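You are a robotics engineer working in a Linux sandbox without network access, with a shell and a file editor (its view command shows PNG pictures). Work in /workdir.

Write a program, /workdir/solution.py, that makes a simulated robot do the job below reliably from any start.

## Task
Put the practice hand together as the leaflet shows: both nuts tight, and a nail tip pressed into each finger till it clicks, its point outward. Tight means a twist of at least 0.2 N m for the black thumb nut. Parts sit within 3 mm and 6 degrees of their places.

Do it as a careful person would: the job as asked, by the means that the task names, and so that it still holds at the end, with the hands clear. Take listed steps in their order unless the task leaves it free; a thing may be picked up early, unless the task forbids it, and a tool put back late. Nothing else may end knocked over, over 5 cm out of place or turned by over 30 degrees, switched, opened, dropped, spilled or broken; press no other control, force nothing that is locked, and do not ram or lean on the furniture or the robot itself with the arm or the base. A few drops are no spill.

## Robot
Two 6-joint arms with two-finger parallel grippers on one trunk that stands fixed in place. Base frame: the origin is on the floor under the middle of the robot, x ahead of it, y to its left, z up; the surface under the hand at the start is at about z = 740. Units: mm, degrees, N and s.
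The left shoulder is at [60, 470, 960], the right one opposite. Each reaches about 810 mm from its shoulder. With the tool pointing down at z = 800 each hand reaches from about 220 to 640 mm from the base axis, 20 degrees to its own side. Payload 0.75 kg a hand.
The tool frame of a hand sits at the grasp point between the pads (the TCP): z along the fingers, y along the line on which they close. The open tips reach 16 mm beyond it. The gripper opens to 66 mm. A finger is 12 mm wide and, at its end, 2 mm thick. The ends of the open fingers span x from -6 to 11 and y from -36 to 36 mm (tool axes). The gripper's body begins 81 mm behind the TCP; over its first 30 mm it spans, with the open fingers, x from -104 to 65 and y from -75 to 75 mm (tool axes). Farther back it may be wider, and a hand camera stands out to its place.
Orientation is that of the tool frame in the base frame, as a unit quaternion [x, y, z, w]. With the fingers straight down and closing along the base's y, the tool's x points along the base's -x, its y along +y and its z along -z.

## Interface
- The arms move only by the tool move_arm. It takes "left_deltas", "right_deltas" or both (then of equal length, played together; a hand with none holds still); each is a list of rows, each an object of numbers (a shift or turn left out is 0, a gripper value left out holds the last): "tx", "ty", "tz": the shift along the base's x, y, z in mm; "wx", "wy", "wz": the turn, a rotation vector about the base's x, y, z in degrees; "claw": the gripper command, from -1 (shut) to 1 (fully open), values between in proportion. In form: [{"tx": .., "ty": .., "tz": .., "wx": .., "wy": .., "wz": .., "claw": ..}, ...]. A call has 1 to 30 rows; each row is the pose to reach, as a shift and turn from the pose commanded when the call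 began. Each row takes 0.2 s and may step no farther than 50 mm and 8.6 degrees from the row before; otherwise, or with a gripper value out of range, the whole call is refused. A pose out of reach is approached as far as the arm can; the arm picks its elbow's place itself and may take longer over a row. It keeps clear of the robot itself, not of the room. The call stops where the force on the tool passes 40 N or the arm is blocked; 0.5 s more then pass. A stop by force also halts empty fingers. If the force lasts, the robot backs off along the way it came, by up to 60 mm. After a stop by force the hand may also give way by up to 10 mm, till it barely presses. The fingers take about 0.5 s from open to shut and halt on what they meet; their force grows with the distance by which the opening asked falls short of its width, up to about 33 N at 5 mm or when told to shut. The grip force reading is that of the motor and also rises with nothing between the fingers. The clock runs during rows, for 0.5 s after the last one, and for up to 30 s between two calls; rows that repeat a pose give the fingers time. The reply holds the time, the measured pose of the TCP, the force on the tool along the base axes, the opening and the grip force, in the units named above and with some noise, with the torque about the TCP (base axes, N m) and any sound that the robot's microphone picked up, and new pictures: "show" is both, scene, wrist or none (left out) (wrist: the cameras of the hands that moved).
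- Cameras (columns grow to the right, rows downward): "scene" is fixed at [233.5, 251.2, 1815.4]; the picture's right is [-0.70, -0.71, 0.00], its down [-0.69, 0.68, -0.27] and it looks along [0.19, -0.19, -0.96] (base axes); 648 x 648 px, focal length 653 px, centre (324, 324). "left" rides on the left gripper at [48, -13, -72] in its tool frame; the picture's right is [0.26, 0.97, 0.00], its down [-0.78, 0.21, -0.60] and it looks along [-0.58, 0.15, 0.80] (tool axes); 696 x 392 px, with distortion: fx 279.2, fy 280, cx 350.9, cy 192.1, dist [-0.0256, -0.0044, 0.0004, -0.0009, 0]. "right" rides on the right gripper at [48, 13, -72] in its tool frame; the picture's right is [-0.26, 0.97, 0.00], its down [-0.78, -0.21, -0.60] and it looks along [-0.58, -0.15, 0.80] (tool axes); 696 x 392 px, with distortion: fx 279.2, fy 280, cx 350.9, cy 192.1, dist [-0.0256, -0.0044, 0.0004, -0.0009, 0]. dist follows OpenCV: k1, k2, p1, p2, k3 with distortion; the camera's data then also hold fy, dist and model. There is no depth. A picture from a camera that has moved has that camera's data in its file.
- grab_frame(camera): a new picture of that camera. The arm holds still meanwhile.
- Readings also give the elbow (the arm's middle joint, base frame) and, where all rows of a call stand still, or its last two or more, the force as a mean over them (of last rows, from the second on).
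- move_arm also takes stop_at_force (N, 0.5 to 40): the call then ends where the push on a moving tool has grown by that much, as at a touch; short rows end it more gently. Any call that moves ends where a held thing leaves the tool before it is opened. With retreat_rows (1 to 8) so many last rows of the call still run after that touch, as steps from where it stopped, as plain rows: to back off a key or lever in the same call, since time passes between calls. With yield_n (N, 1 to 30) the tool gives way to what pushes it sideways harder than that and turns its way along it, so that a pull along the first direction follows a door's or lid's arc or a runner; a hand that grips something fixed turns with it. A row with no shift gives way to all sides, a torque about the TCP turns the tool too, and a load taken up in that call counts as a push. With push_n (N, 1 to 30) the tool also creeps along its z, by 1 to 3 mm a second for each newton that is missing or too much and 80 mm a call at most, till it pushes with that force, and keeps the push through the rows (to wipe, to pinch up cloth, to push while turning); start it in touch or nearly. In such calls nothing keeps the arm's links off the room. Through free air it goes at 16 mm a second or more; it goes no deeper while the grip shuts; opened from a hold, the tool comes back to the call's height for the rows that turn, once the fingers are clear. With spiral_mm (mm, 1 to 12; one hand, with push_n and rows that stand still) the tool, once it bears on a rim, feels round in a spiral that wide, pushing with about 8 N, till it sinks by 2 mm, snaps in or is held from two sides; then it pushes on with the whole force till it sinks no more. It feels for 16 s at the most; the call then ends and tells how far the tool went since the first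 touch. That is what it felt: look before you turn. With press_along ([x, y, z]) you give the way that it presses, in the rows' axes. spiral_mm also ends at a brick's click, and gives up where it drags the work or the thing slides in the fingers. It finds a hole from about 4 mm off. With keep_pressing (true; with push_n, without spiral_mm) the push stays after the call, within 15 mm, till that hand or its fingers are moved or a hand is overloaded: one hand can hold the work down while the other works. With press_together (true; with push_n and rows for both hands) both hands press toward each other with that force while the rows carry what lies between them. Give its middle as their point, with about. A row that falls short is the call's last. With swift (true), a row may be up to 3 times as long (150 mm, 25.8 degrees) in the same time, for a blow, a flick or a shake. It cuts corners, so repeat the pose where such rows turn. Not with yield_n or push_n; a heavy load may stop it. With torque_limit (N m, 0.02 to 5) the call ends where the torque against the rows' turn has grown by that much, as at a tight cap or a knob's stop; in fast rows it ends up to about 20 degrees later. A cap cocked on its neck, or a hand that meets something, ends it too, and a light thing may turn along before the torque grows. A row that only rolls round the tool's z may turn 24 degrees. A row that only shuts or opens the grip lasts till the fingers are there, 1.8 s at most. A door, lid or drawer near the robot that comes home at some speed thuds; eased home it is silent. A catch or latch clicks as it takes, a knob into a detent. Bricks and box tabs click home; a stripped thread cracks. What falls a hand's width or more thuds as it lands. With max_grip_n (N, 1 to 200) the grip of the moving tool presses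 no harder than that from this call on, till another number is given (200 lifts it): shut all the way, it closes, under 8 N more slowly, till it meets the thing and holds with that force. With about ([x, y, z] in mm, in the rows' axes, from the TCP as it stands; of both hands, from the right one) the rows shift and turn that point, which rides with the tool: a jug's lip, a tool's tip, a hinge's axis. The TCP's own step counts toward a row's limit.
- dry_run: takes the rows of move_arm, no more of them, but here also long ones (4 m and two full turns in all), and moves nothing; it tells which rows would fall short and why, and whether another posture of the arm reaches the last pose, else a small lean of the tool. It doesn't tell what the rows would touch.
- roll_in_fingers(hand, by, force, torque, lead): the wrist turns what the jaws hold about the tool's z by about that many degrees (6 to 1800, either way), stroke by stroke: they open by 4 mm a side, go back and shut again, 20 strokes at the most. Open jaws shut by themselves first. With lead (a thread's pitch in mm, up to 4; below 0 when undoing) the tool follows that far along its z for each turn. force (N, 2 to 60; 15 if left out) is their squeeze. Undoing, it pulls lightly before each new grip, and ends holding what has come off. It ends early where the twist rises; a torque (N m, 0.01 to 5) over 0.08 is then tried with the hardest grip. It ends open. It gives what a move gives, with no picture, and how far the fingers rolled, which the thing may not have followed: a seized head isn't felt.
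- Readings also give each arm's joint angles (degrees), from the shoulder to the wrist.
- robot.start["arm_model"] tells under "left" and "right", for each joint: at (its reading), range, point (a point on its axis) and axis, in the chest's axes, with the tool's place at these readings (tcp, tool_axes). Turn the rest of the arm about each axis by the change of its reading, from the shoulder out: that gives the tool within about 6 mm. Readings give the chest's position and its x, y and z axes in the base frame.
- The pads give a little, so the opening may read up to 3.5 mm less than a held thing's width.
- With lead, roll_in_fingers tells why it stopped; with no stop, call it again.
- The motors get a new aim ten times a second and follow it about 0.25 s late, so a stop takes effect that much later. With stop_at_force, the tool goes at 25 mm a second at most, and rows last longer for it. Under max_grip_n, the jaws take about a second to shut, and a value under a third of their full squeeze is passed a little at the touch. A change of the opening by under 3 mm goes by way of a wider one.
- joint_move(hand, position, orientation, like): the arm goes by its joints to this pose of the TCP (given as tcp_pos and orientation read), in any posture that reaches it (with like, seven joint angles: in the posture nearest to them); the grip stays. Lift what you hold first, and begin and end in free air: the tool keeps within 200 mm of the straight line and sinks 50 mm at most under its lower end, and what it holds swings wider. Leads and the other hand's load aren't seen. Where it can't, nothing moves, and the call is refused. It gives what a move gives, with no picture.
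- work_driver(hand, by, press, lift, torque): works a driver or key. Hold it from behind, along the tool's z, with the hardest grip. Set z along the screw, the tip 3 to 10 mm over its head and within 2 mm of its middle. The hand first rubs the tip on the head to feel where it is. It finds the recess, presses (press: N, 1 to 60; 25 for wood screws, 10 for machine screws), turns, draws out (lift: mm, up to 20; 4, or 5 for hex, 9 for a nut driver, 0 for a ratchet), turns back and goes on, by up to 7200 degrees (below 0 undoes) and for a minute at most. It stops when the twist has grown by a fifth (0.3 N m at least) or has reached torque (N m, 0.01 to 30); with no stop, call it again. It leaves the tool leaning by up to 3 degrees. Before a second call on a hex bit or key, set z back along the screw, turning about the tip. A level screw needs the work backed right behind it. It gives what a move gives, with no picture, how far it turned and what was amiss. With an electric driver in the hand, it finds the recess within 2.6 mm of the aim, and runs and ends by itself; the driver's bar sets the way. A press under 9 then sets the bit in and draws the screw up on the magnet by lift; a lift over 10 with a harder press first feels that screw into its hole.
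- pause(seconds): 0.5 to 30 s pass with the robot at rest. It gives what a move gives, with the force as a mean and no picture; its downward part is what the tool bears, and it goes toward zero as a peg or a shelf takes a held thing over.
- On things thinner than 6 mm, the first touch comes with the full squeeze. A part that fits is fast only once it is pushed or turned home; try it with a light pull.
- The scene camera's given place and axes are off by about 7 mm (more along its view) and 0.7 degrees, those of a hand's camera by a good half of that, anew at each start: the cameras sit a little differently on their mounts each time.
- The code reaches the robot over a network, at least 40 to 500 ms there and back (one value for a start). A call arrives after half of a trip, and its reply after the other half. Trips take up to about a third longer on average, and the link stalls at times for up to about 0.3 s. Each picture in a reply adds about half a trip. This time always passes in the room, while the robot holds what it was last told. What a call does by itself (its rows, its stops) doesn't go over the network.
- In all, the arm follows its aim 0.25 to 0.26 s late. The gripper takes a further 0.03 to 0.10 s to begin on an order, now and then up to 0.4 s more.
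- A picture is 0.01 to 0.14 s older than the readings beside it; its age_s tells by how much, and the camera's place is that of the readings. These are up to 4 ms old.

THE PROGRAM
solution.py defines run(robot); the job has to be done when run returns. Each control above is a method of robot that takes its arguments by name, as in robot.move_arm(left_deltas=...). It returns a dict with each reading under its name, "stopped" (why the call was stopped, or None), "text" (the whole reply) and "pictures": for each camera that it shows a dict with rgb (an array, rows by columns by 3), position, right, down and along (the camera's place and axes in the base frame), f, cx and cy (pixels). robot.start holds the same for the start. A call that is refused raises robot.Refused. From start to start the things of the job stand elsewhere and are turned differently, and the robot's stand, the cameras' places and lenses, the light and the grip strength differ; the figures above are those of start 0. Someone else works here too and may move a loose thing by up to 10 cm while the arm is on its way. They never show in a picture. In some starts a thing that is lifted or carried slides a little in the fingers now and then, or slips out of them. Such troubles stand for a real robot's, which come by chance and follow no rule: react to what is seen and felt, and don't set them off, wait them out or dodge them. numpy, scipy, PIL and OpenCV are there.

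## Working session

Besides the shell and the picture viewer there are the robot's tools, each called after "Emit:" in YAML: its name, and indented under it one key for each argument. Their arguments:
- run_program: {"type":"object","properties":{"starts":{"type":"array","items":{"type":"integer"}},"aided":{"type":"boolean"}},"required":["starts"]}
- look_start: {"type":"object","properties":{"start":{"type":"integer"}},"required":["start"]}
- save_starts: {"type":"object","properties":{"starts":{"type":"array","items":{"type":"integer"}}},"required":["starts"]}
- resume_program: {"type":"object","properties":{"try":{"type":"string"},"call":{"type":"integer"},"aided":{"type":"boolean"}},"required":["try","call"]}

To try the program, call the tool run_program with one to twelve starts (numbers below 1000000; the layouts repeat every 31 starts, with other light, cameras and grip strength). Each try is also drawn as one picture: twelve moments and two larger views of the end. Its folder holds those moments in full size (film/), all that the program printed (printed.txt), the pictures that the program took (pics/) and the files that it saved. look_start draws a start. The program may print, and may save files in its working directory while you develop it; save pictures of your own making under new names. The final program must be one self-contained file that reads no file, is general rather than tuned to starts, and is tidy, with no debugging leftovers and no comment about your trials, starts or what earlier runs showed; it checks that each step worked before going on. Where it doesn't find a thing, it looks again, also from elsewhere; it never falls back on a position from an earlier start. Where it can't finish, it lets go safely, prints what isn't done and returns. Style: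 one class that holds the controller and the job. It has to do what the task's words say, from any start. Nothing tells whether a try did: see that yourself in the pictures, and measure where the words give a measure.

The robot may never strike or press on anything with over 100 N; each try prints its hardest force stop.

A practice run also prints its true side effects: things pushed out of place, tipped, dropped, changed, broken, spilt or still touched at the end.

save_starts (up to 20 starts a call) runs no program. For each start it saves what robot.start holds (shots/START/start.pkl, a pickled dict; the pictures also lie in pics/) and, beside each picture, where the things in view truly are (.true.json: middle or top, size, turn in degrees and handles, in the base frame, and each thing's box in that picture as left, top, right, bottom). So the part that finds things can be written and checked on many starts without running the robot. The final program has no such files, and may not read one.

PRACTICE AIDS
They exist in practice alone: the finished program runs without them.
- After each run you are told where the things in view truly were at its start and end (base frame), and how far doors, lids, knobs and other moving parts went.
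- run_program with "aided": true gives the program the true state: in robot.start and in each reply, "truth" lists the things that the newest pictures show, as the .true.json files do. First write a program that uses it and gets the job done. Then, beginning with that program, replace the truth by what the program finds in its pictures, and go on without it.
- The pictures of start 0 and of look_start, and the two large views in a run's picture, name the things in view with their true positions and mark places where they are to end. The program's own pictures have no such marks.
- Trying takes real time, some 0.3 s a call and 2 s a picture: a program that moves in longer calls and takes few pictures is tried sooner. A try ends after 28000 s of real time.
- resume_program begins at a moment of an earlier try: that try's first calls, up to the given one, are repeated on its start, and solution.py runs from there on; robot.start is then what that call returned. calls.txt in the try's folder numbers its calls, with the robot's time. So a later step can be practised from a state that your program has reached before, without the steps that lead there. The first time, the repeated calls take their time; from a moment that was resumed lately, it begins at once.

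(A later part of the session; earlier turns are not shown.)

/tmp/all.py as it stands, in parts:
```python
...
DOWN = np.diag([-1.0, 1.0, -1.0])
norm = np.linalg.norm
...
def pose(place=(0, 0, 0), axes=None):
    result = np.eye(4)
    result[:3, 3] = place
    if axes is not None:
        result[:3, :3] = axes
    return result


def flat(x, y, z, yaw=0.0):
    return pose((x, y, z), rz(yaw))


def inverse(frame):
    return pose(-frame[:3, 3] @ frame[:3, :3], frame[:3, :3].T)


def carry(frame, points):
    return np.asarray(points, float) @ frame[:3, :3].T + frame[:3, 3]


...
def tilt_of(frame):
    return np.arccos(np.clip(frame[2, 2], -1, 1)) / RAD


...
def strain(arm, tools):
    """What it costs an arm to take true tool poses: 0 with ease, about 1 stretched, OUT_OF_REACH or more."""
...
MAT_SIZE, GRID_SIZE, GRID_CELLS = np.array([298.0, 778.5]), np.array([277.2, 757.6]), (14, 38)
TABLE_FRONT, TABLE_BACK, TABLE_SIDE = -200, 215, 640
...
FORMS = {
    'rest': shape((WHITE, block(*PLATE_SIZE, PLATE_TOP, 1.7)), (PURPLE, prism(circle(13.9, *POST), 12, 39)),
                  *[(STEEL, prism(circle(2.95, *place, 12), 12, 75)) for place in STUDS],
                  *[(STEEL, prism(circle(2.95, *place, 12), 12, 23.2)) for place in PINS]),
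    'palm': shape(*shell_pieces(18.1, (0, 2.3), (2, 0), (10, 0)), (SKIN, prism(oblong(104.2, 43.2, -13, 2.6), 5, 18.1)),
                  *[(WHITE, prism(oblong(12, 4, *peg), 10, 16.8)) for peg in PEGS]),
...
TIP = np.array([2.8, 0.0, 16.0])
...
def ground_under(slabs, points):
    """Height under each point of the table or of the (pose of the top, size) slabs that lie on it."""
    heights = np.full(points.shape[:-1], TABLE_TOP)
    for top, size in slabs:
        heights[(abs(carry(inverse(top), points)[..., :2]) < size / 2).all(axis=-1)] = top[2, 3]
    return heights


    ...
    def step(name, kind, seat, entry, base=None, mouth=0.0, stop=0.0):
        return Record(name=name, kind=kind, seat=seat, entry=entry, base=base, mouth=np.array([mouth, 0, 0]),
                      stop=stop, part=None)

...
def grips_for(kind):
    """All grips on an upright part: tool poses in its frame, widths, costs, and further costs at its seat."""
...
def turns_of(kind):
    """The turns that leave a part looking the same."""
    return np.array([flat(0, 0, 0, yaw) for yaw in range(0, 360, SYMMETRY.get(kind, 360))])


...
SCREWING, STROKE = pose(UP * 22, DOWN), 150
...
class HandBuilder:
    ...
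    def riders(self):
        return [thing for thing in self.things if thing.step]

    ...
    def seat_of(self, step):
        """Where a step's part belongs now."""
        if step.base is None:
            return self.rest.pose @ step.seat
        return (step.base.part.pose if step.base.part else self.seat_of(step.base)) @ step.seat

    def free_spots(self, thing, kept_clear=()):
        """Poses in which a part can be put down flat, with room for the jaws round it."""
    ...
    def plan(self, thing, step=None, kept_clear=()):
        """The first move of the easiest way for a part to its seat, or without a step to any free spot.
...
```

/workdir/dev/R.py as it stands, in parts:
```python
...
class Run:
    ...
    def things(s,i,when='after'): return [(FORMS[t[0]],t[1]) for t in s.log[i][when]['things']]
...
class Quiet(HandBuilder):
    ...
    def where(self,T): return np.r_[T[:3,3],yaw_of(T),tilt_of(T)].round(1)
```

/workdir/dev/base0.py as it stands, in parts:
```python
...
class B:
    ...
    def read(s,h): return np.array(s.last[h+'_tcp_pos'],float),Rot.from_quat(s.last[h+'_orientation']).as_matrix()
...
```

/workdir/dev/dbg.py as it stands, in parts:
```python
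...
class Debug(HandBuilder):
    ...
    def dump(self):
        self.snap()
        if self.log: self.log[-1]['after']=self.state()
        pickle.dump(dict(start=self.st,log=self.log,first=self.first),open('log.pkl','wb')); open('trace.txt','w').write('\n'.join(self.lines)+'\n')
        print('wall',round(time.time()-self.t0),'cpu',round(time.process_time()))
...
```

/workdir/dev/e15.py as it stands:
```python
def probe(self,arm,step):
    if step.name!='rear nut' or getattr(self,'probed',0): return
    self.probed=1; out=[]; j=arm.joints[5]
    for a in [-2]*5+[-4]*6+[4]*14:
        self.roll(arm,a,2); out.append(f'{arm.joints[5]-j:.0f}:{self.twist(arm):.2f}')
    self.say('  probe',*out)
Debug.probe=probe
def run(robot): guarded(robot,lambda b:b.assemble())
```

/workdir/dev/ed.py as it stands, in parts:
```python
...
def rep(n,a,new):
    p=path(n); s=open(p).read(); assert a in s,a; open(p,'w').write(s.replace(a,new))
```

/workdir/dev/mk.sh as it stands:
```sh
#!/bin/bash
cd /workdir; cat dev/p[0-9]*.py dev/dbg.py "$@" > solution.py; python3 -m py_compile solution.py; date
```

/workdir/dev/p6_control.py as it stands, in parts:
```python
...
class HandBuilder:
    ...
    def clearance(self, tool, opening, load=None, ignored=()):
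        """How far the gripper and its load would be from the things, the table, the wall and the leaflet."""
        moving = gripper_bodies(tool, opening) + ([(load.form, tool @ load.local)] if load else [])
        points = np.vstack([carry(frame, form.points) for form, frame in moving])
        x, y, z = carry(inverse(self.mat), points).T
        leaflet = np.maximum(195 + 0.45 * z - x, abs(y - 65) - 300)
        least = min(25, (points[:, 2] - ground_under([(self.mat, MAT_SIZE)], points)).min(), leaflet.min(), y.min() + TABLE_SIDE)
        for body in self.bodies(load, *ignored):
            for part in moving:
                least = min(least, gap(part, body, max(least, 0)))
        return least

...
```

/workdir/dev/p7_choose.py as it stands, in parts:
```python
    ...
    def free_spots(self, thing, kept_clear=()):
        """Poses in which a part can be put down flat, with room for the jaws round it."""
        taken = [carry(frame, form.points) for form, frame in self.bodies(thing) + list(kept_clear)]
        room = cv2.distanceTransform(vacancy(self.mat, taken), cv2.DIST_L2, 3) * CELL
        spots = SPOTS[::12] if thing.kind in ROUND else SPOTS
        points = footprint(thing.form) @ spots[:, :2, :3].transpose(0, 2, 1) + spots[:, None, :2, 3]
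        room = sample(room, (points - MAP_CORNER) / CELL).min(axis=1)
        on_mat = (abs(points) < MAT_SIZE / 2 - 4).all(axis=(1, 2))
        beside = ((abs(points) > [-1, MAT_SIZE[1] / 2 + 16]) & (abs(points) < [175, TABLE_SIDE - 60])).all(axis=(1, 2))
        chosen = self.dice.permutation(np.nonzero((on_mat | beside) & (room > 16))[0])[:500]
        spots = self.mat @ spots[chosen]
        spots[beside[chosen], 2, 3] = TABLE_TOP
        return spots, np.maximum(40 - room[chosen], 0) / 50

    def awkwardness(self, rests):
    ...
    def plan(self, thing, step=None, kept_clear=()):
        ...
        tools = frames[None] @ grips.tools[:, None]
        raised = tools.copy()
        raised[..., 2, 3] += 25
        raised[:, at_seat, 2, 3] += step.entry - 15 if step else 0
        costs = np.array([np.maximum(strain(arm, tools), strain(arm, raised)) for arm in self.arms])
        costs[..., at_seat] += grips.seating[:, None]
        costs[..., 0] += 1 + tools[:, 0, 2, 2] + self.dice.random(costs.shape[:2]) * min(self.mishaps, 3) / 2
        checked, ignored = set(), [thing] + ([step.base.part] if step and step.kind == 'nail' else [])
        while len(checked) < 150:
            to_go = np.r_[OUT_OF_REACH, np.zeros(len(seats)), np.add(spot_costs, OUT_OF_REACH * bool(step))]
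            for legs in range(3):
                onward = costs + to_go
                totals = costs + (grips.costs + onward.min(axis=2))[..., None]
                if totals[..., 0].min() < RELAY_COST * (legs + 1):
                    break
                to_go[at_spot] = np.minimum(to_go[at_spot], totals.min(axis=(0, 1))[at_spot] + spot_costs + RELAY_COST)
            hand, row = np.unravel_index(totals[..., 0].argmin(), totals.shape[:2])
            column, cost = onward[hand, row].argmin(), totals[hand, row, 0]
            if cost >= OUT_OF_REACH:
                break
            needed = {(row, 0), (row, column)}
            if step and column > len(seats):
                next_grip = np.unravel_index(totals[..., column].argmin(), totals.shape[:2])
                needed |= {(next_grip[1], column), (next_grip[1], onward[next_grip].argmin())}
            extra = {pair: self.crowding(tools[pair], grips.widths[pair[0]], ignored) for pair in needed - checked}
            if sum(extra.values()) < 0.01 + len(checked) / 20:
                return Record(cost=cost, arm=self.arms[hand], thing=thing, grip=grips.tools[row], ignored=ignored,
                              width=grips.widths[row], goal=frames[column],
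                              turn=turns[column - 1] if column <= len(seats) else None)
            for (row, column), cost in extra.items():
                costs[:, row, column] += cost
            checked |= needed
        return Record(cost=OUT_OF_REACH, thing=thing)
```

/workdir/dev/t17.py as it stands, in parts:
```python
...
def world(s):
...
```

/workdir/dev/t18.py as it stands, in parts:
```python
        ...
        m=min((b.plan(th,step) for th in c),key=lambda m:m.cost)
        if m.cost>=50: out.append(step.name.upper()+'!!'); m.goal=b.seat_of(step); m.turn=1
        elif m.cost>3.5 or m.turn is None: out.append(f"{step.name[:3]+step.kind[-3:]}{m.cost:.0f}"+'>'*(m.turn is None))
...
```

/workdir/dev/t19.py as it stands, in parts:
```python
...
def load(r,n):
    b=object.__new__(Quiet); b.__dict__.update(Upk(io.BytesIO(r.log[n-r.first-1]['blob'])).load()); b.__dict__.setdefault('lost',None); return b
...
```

View /workdir/v/a.png

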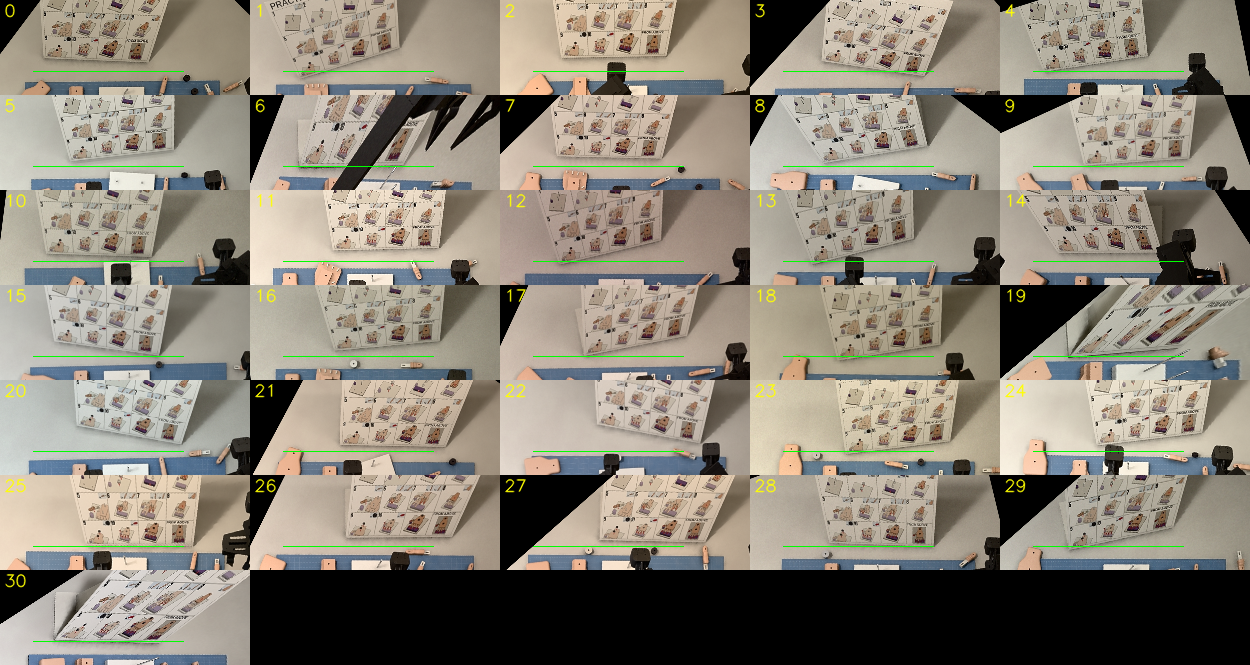

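```bash
cd /workdir/dev; cat ed.py; python3 - <<'EOF'
from ed import *
rep(6,"leaflet = np.maximum(195 + 0.45 * z - x, abs(y - 65) - 300)\n        least = min(25, (points[:, 2] - ground_under([(self.mat, MAT_SIZE)], points)).min(), leaflet.min(), y.min() + TABLE_SIDE)",
"leaflet = np.maximum(195 + 0.45 * np.maximum(z, 50) - x, abs(y - 65) - 300)\n        heights = points[:, 2] - ground_under([(self.mat, MAT_SIZE)], points)\n        least = min(25, heights.min(), leaflet.min(), y.min() + TABLE_SIDE)")
s=open('t18.py').read()
s=s.replace("if m.cost>=50: out.append(step.name.upper()+'!!');","if m.cost>=50: pickle.dump((b.things,b.steps,step),open('/tmp/w.pkl','wb')); out.append(step.name.upper()+'!!');")
open('t18.py','w').write(s)
EOF
bash mk.sh dev/e15.py; python3 t18.py 18 19; cat > t23.py <<'EOF'
from t17 import *
b=world(int(sys.argv[1])); b.things,b.steps,step=pickle.load(open('/tmp/w.pkl','rb')); b.rest=b.things[0]
for t in b.things: t.form=FORMS[t.kind]
S=b.seat_of(step); print([norm((S[:3,3]-a.shoulder)[:2]) for a in b.arms])
for t in b.things:
    if t.kind==step.kind: print(b.where(inverse(b.mat)@t.pose),b.plan(t,None).cost)
g=grips_for(step.kind)
for a in b.arms: print(np.sort(strain(a,S@turns_of(step.kind)[:,None]@g.tools).ravel())[:3], strain(a,S@turns_of('bolster')@SCREWING))
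print(len(g.tools),sorted(set(round(tilt_of(T@pose([0,0,0],DOWN))) for T in g.tools)))
EOF
python3 t23.py 19
```

```text
def path(n):
    import glob; return glob.glob(f'/workdir/dev/p{n}_*.py')[0]
def sub(n,a,b,new):
    p=path(n); s=open(p).read(); i=s.index(a); j=s.index(b,i+1) if b else len(s); open(p,'w').write(s[:i]+new+s[j:])
def rep(n,a,new):
    p=path(n); s=open(p).read(); assert a in s,a; open(p,'w').write(s.replace(a,new))
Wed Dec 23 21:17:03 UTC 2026
18 [ -95.   53. -114.] ~ris0 ~pal1 P10 P10 P4 =3.4 10s midger7> 22s
19 [ -96.   18. -112.] ~nut0 P10 P3 P5 ~ris0 P2 =8.3 12s palalm5> thuumb8> thuumb4 litger4 REAR NUT!! 20s
[np.float64(567.3664592123122), np.float64(740.0890193306118)]
[-164.  -196.    -6.5   73.     0. ] 0.0728295034904983
[  50. -525.   -6.    0.    0.] 0.006033580636953113
[0. 0. 0.] [0.41 0.45]
[52.27 52.27 52.27] [92.16 91.32]
576 [0, 10, 18, 25, 31, 37, 43]
```

```bash
cd /workdir/dev; cat >> t23.py <<'EOF'
t=[t for t in b.things if t.kind==step.kind][0]
sp,c=b.free_spots(t)
k=np.array([strain(a,sp[:,None]@g.tools).min(axis=1) for a in b.arms]).max(axis=0)
for i in np.argsort(k)[:8]: print(b.where(inverse(b.mat)@sp[i]),k[i],c[i])
EOF
python3 t23.py 19 | tail -8
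```

```text
[-125. -150.    0.    0.    0.] 0.08379273272316298 0.22346497
[ 25. -25.   0.   0.   0.] 0.08982163776349 0.3748715
[-100. -150.    0.    0.    0.] 0.8538712465999581 0.4159505
[ 25. -50.   0.   0.   0.] 1.2148137778860253 0.1785939
[  0. -75.   0.   0.   0.] 1.2258971551125444 0.4638169
[ 50. -25.   0.   0.   0.] 1.4784148606409608 0.0
[-125. -175.    0.    0.    0.] 1.7535240448478988 0.0
[50.  0.  0.  0.  0.] 52.89589351541499 0.09015549
```

```bash
cd /workdir/dev; cat >> t23.py <<'EOF'
oc=b.crowding; L=[]
def cr(tool,w,ig):
    c=oc(tool,w,ig); L.append((tuple(carry(inverse(b.mat)@tool,TIP).round(-1)[:2]),round(c))); return c
b.crowding=cr
print(b.plan(t,step).cost)
import collections; print(collections.Counter(L))
EOF
python3 t23.py 19 | tail -2 | sed 's/np.float64//g' | cut -c1-700
```

```text
50
Counter({(((-50.0), (100.0)), 0): 35, (((-160.0), (-200.0)), 50): 22, (((20.0), (-20.0)), 50): 18, (((30.0), (-20.0)), 50): 16, (((-120.0), (-150.0)), 50): 15, (((-160.0), (-200.0)), 0): 9, (((-120.0), (-150.0)), 0): 5, (((-100.0), (-150.0)), 50): 4, (((50.0), (-20.0)), 50): 4, (((-0.0), (-80.0)), 50): 3, (((20.0), (-50.0)), 50): 3, (((-130.0), (-150.0)), 0): 2, (((-130.0), (-150.0)), 50): 2, (((20.0), (-30.0)), 50): 2, (((-100.0), (-150.0)), 0): 1, (((-130.0), (-180.0)), 0): 1, (((-120.0), (-180.0)), 50): 1, (((-0.0), (-80.0)), 0): 1, (((30.0), (-50.0)), 50): 1})
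```

```bash
cd /workdir/dev; python3 - <<'EOF'
from ed import *
rep(7,"while len(checked) < 150:","while len(checked) < 600:")
rep(7,"0.01 + len(checked) / 20:","min(0.01 + len(checked) / 20, 5):")
EOF
bash mk.sh dev/e15.py; time python3 t23.py 19 | tail -2 | sed 's/np.float64//g' | cut -c1-500
```

```text
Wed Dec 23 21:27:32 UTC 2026
50
Counter({(((-50.0), (100.0)), 0): 35, (((-160.0), (-200.0)), 50): 22, (((20.0), (-20.0)), 50): 18, (((30.0), (-20.0)), 50): 16, (((-120.0), (-150.0)), 50): 15, (((-160.0), (-200.0)), 0): 9, (((-120.0), (-150.0)), 0): 5, (((-100.0), (-150.0)), 50): 4, (((50.0), (-20.0)), 50): 4, (((-0.0), (-80.0)), 50): 3, (((20.0), (-50.0)), 50): 3, (((-130.0), (-150.0)), 0): 2, (((-130.0), (-150.0)), 50): 2, (((20.0), (-30.0)), 50): 2, (((-100.0), (-150.0)), 0): 1, (((-130.0), (-180.0)), 0): 1, (((-120.0), (-18
real	0m3.133s
user	0m2.810s
sys	0m0.296s
```

```bash
cd /workdir/dev; python3 - <<'EOF'
from ed import *
rep(7,"while len(checked) < 600:","while len(checked) < 300:")
rep(7,"""        return spots, np.maximum(40 - room[chosen], 0) / 50
""","""        perches = [rider.pose @ flat(45, y, 14) for rider in self.riders() for y in (-20, 20)
                   if (rider.kind, thing.kind) == ('dome', 'nut')]
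        return np.array([*spots, *perches]), np.r_[np.maximum(40 - room[chosen], 0) / 50, np.ones(len(perches))]
""")
EOF
bash mk.sh dev/e15.py; (python3 t18.py 19 19 29 0 1 2 3 4 5 6 7 8 9 10 11 12 13 > /tmp/a1.txt & python3 t18.py 14 15 16 17 18 20 21 22 23 24 25 26 27 28 30 29 > /tmp/a2.txt; wait); cat /tmp/a1.txt /tmp/a2.txt | cut -c1-200
```

```text
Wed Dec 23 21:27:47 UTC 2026
19 [-100.   31. -117.] ~nut0 P10 P3 P4 ~ris0 P2 =11.4 9s thuumb11> thuumb6 reanut7> reanut8> reanut6> REAR NUT!! FRONT NUT!! naiail4 28s
19 [ -98.   28. -114.] ~nut0 P10 P5 P2 P2 ~ris0 P2 =10.1 10s palalm4 thuumb10> thuumb5 reanut7> reanut8> reanut6> REAR NUT!! FRONT NUT!! naiail4 23s
29 [ -86.   19. -100.] ~nut0 P8 ~pal1 P10 ~ris0 P9 P1 P1 P1 P1 P1 P1 ~ris0 P1 =8.3 16s ringer14> litger8> litger5 domome5> reanut5> reanut6> FRONT NUT!! 31s
0 [ -90.   39. -102.] ~ris0 ~pal0 P10 P5 P8 =2.0 8s ringer4> 15s
1 [ -88.   26. -106.] P3 P1 P10 P4 ~ris0 P3 P3 =1.1 10s ringer5> 18s
2 [ -15.   20. -115.] ~pal0 P10 ~thu0 P8 =4.3 7s thuumb5> reanut4 12s
3 [ -72.   21. -101.] ~pal0 P10 P6 ~nut0 P9 =2.2 6s indger4 ringer7> 12s
4 [-98.  22. -99.] ~pal0 P6 ~ris0 ~ris0 P10 P10 =4.1 10s litger5> 17s
5 [-76.  24. -64.] ~ris0 ~pal0 P8 P10 P2 =2.2 8s bolter12> bolter7> litger4 15s
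6 [ -65.   15. -106.] ~ris0 ~pal0 P9 ~med0 P7 P9 =1.2 7s 13s
7 [-99.   0. -64.] P7 P10 =3.7 4s bolter9> litger11> litger5 domome3> 11s
8 [-107.    5.  -91.] P10 P5 P8 P1 =6.0 6s 13s
9 [ -50.    5. -102.] ~pal1 P10 P7 P8 =1.5 6s litger7> 13s
10 [-62.  11. -92.] ~pal0 P5 P9 P3 P1 ~nut0 P10 =1.5 9s 17s
11 [ -81.   59. -108.] ~pal0 ~nut0 P10 P4 P8 =3.3 10s 17s
12 [ -75.   70. -113.] ~ris0 ~pal0 P6 P10 P5 =4.0 6s 13s
13 [ -87.    9. -101.] ~pal0 ~med0 P10 P5 P10 =0.8 9s 16s
14 [ -42.   45. -125.] P4 ~pal0 P10 P4 =3.6 6s thuumb5 14s
15 [ -99.   22. -114.] ~ris0 ~med0 ~sho0 P10 P2 P6 P4 ~pal1 =5.6 13s midger1> 20s
16 [-91.  25. -72.] P6 P8 P2 P3 P4 =1.0 7s froser4 bolter9> thuumb7> 14s
17 [ -82.   24. -103.] ~ris0 ~pal0 P10 P6 P10 =1.1 7s 12s
18 [ -84.   54. -116.] ~ris0 ~pal1 P10 P10 P8 =2.6 7s midger7> domome4 13s
20 [ -72.   16. -102.] ~ris0 ~pal0 P10 P5 P10 =1.2 7s thuumb5> 14s
21 [ -69.   76. -119.] ~ris0 ~pal1 P4 P10 =1.5 7s 13s
22 [-82.  38. -82.] ~pal0 P10 P8 P10 =4.3 6s ringer6> litger5 14s
23 [-35.   2. -87.] =3.3 1s ringer7> litger4 8s
24 [-40.  15. -86.] ~pal0 P10 P8 P4 P6 =4.1 7s ringer4 litger5 14s
25 [-76.   4. -99.] ~ris0 ~pal0 P10 P6 P10 =1.5 7s 14s
26 [ -97.   27. -112.] ~ris0 ~ris0 P10 P2 ~bol0 P2 P6 P1 =2.7 11s ringer6> 19s
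27 [ -99.   28. -104.] ~pal0 P10 P5 P1 P10 =3.0 8s 15s
28 [ -96.   51. -116.] ~pal1 ~nut0 P10 P6 P6 =3.9 8s thuumb5> 15s
30 [ -32.   26. -112.] ~pal0 P9 P8 P6 =4.2 6s ringer5> litger5> reanut4> 15s
29 [ -84.   34. -115.] ~nut0 P8 ~pal1 P10 ~ris0 P8 =10.2 9s thuumb10> thuumb6 ringer13> litger7> litger4 domome5> reanut6> naiail5 20s
```

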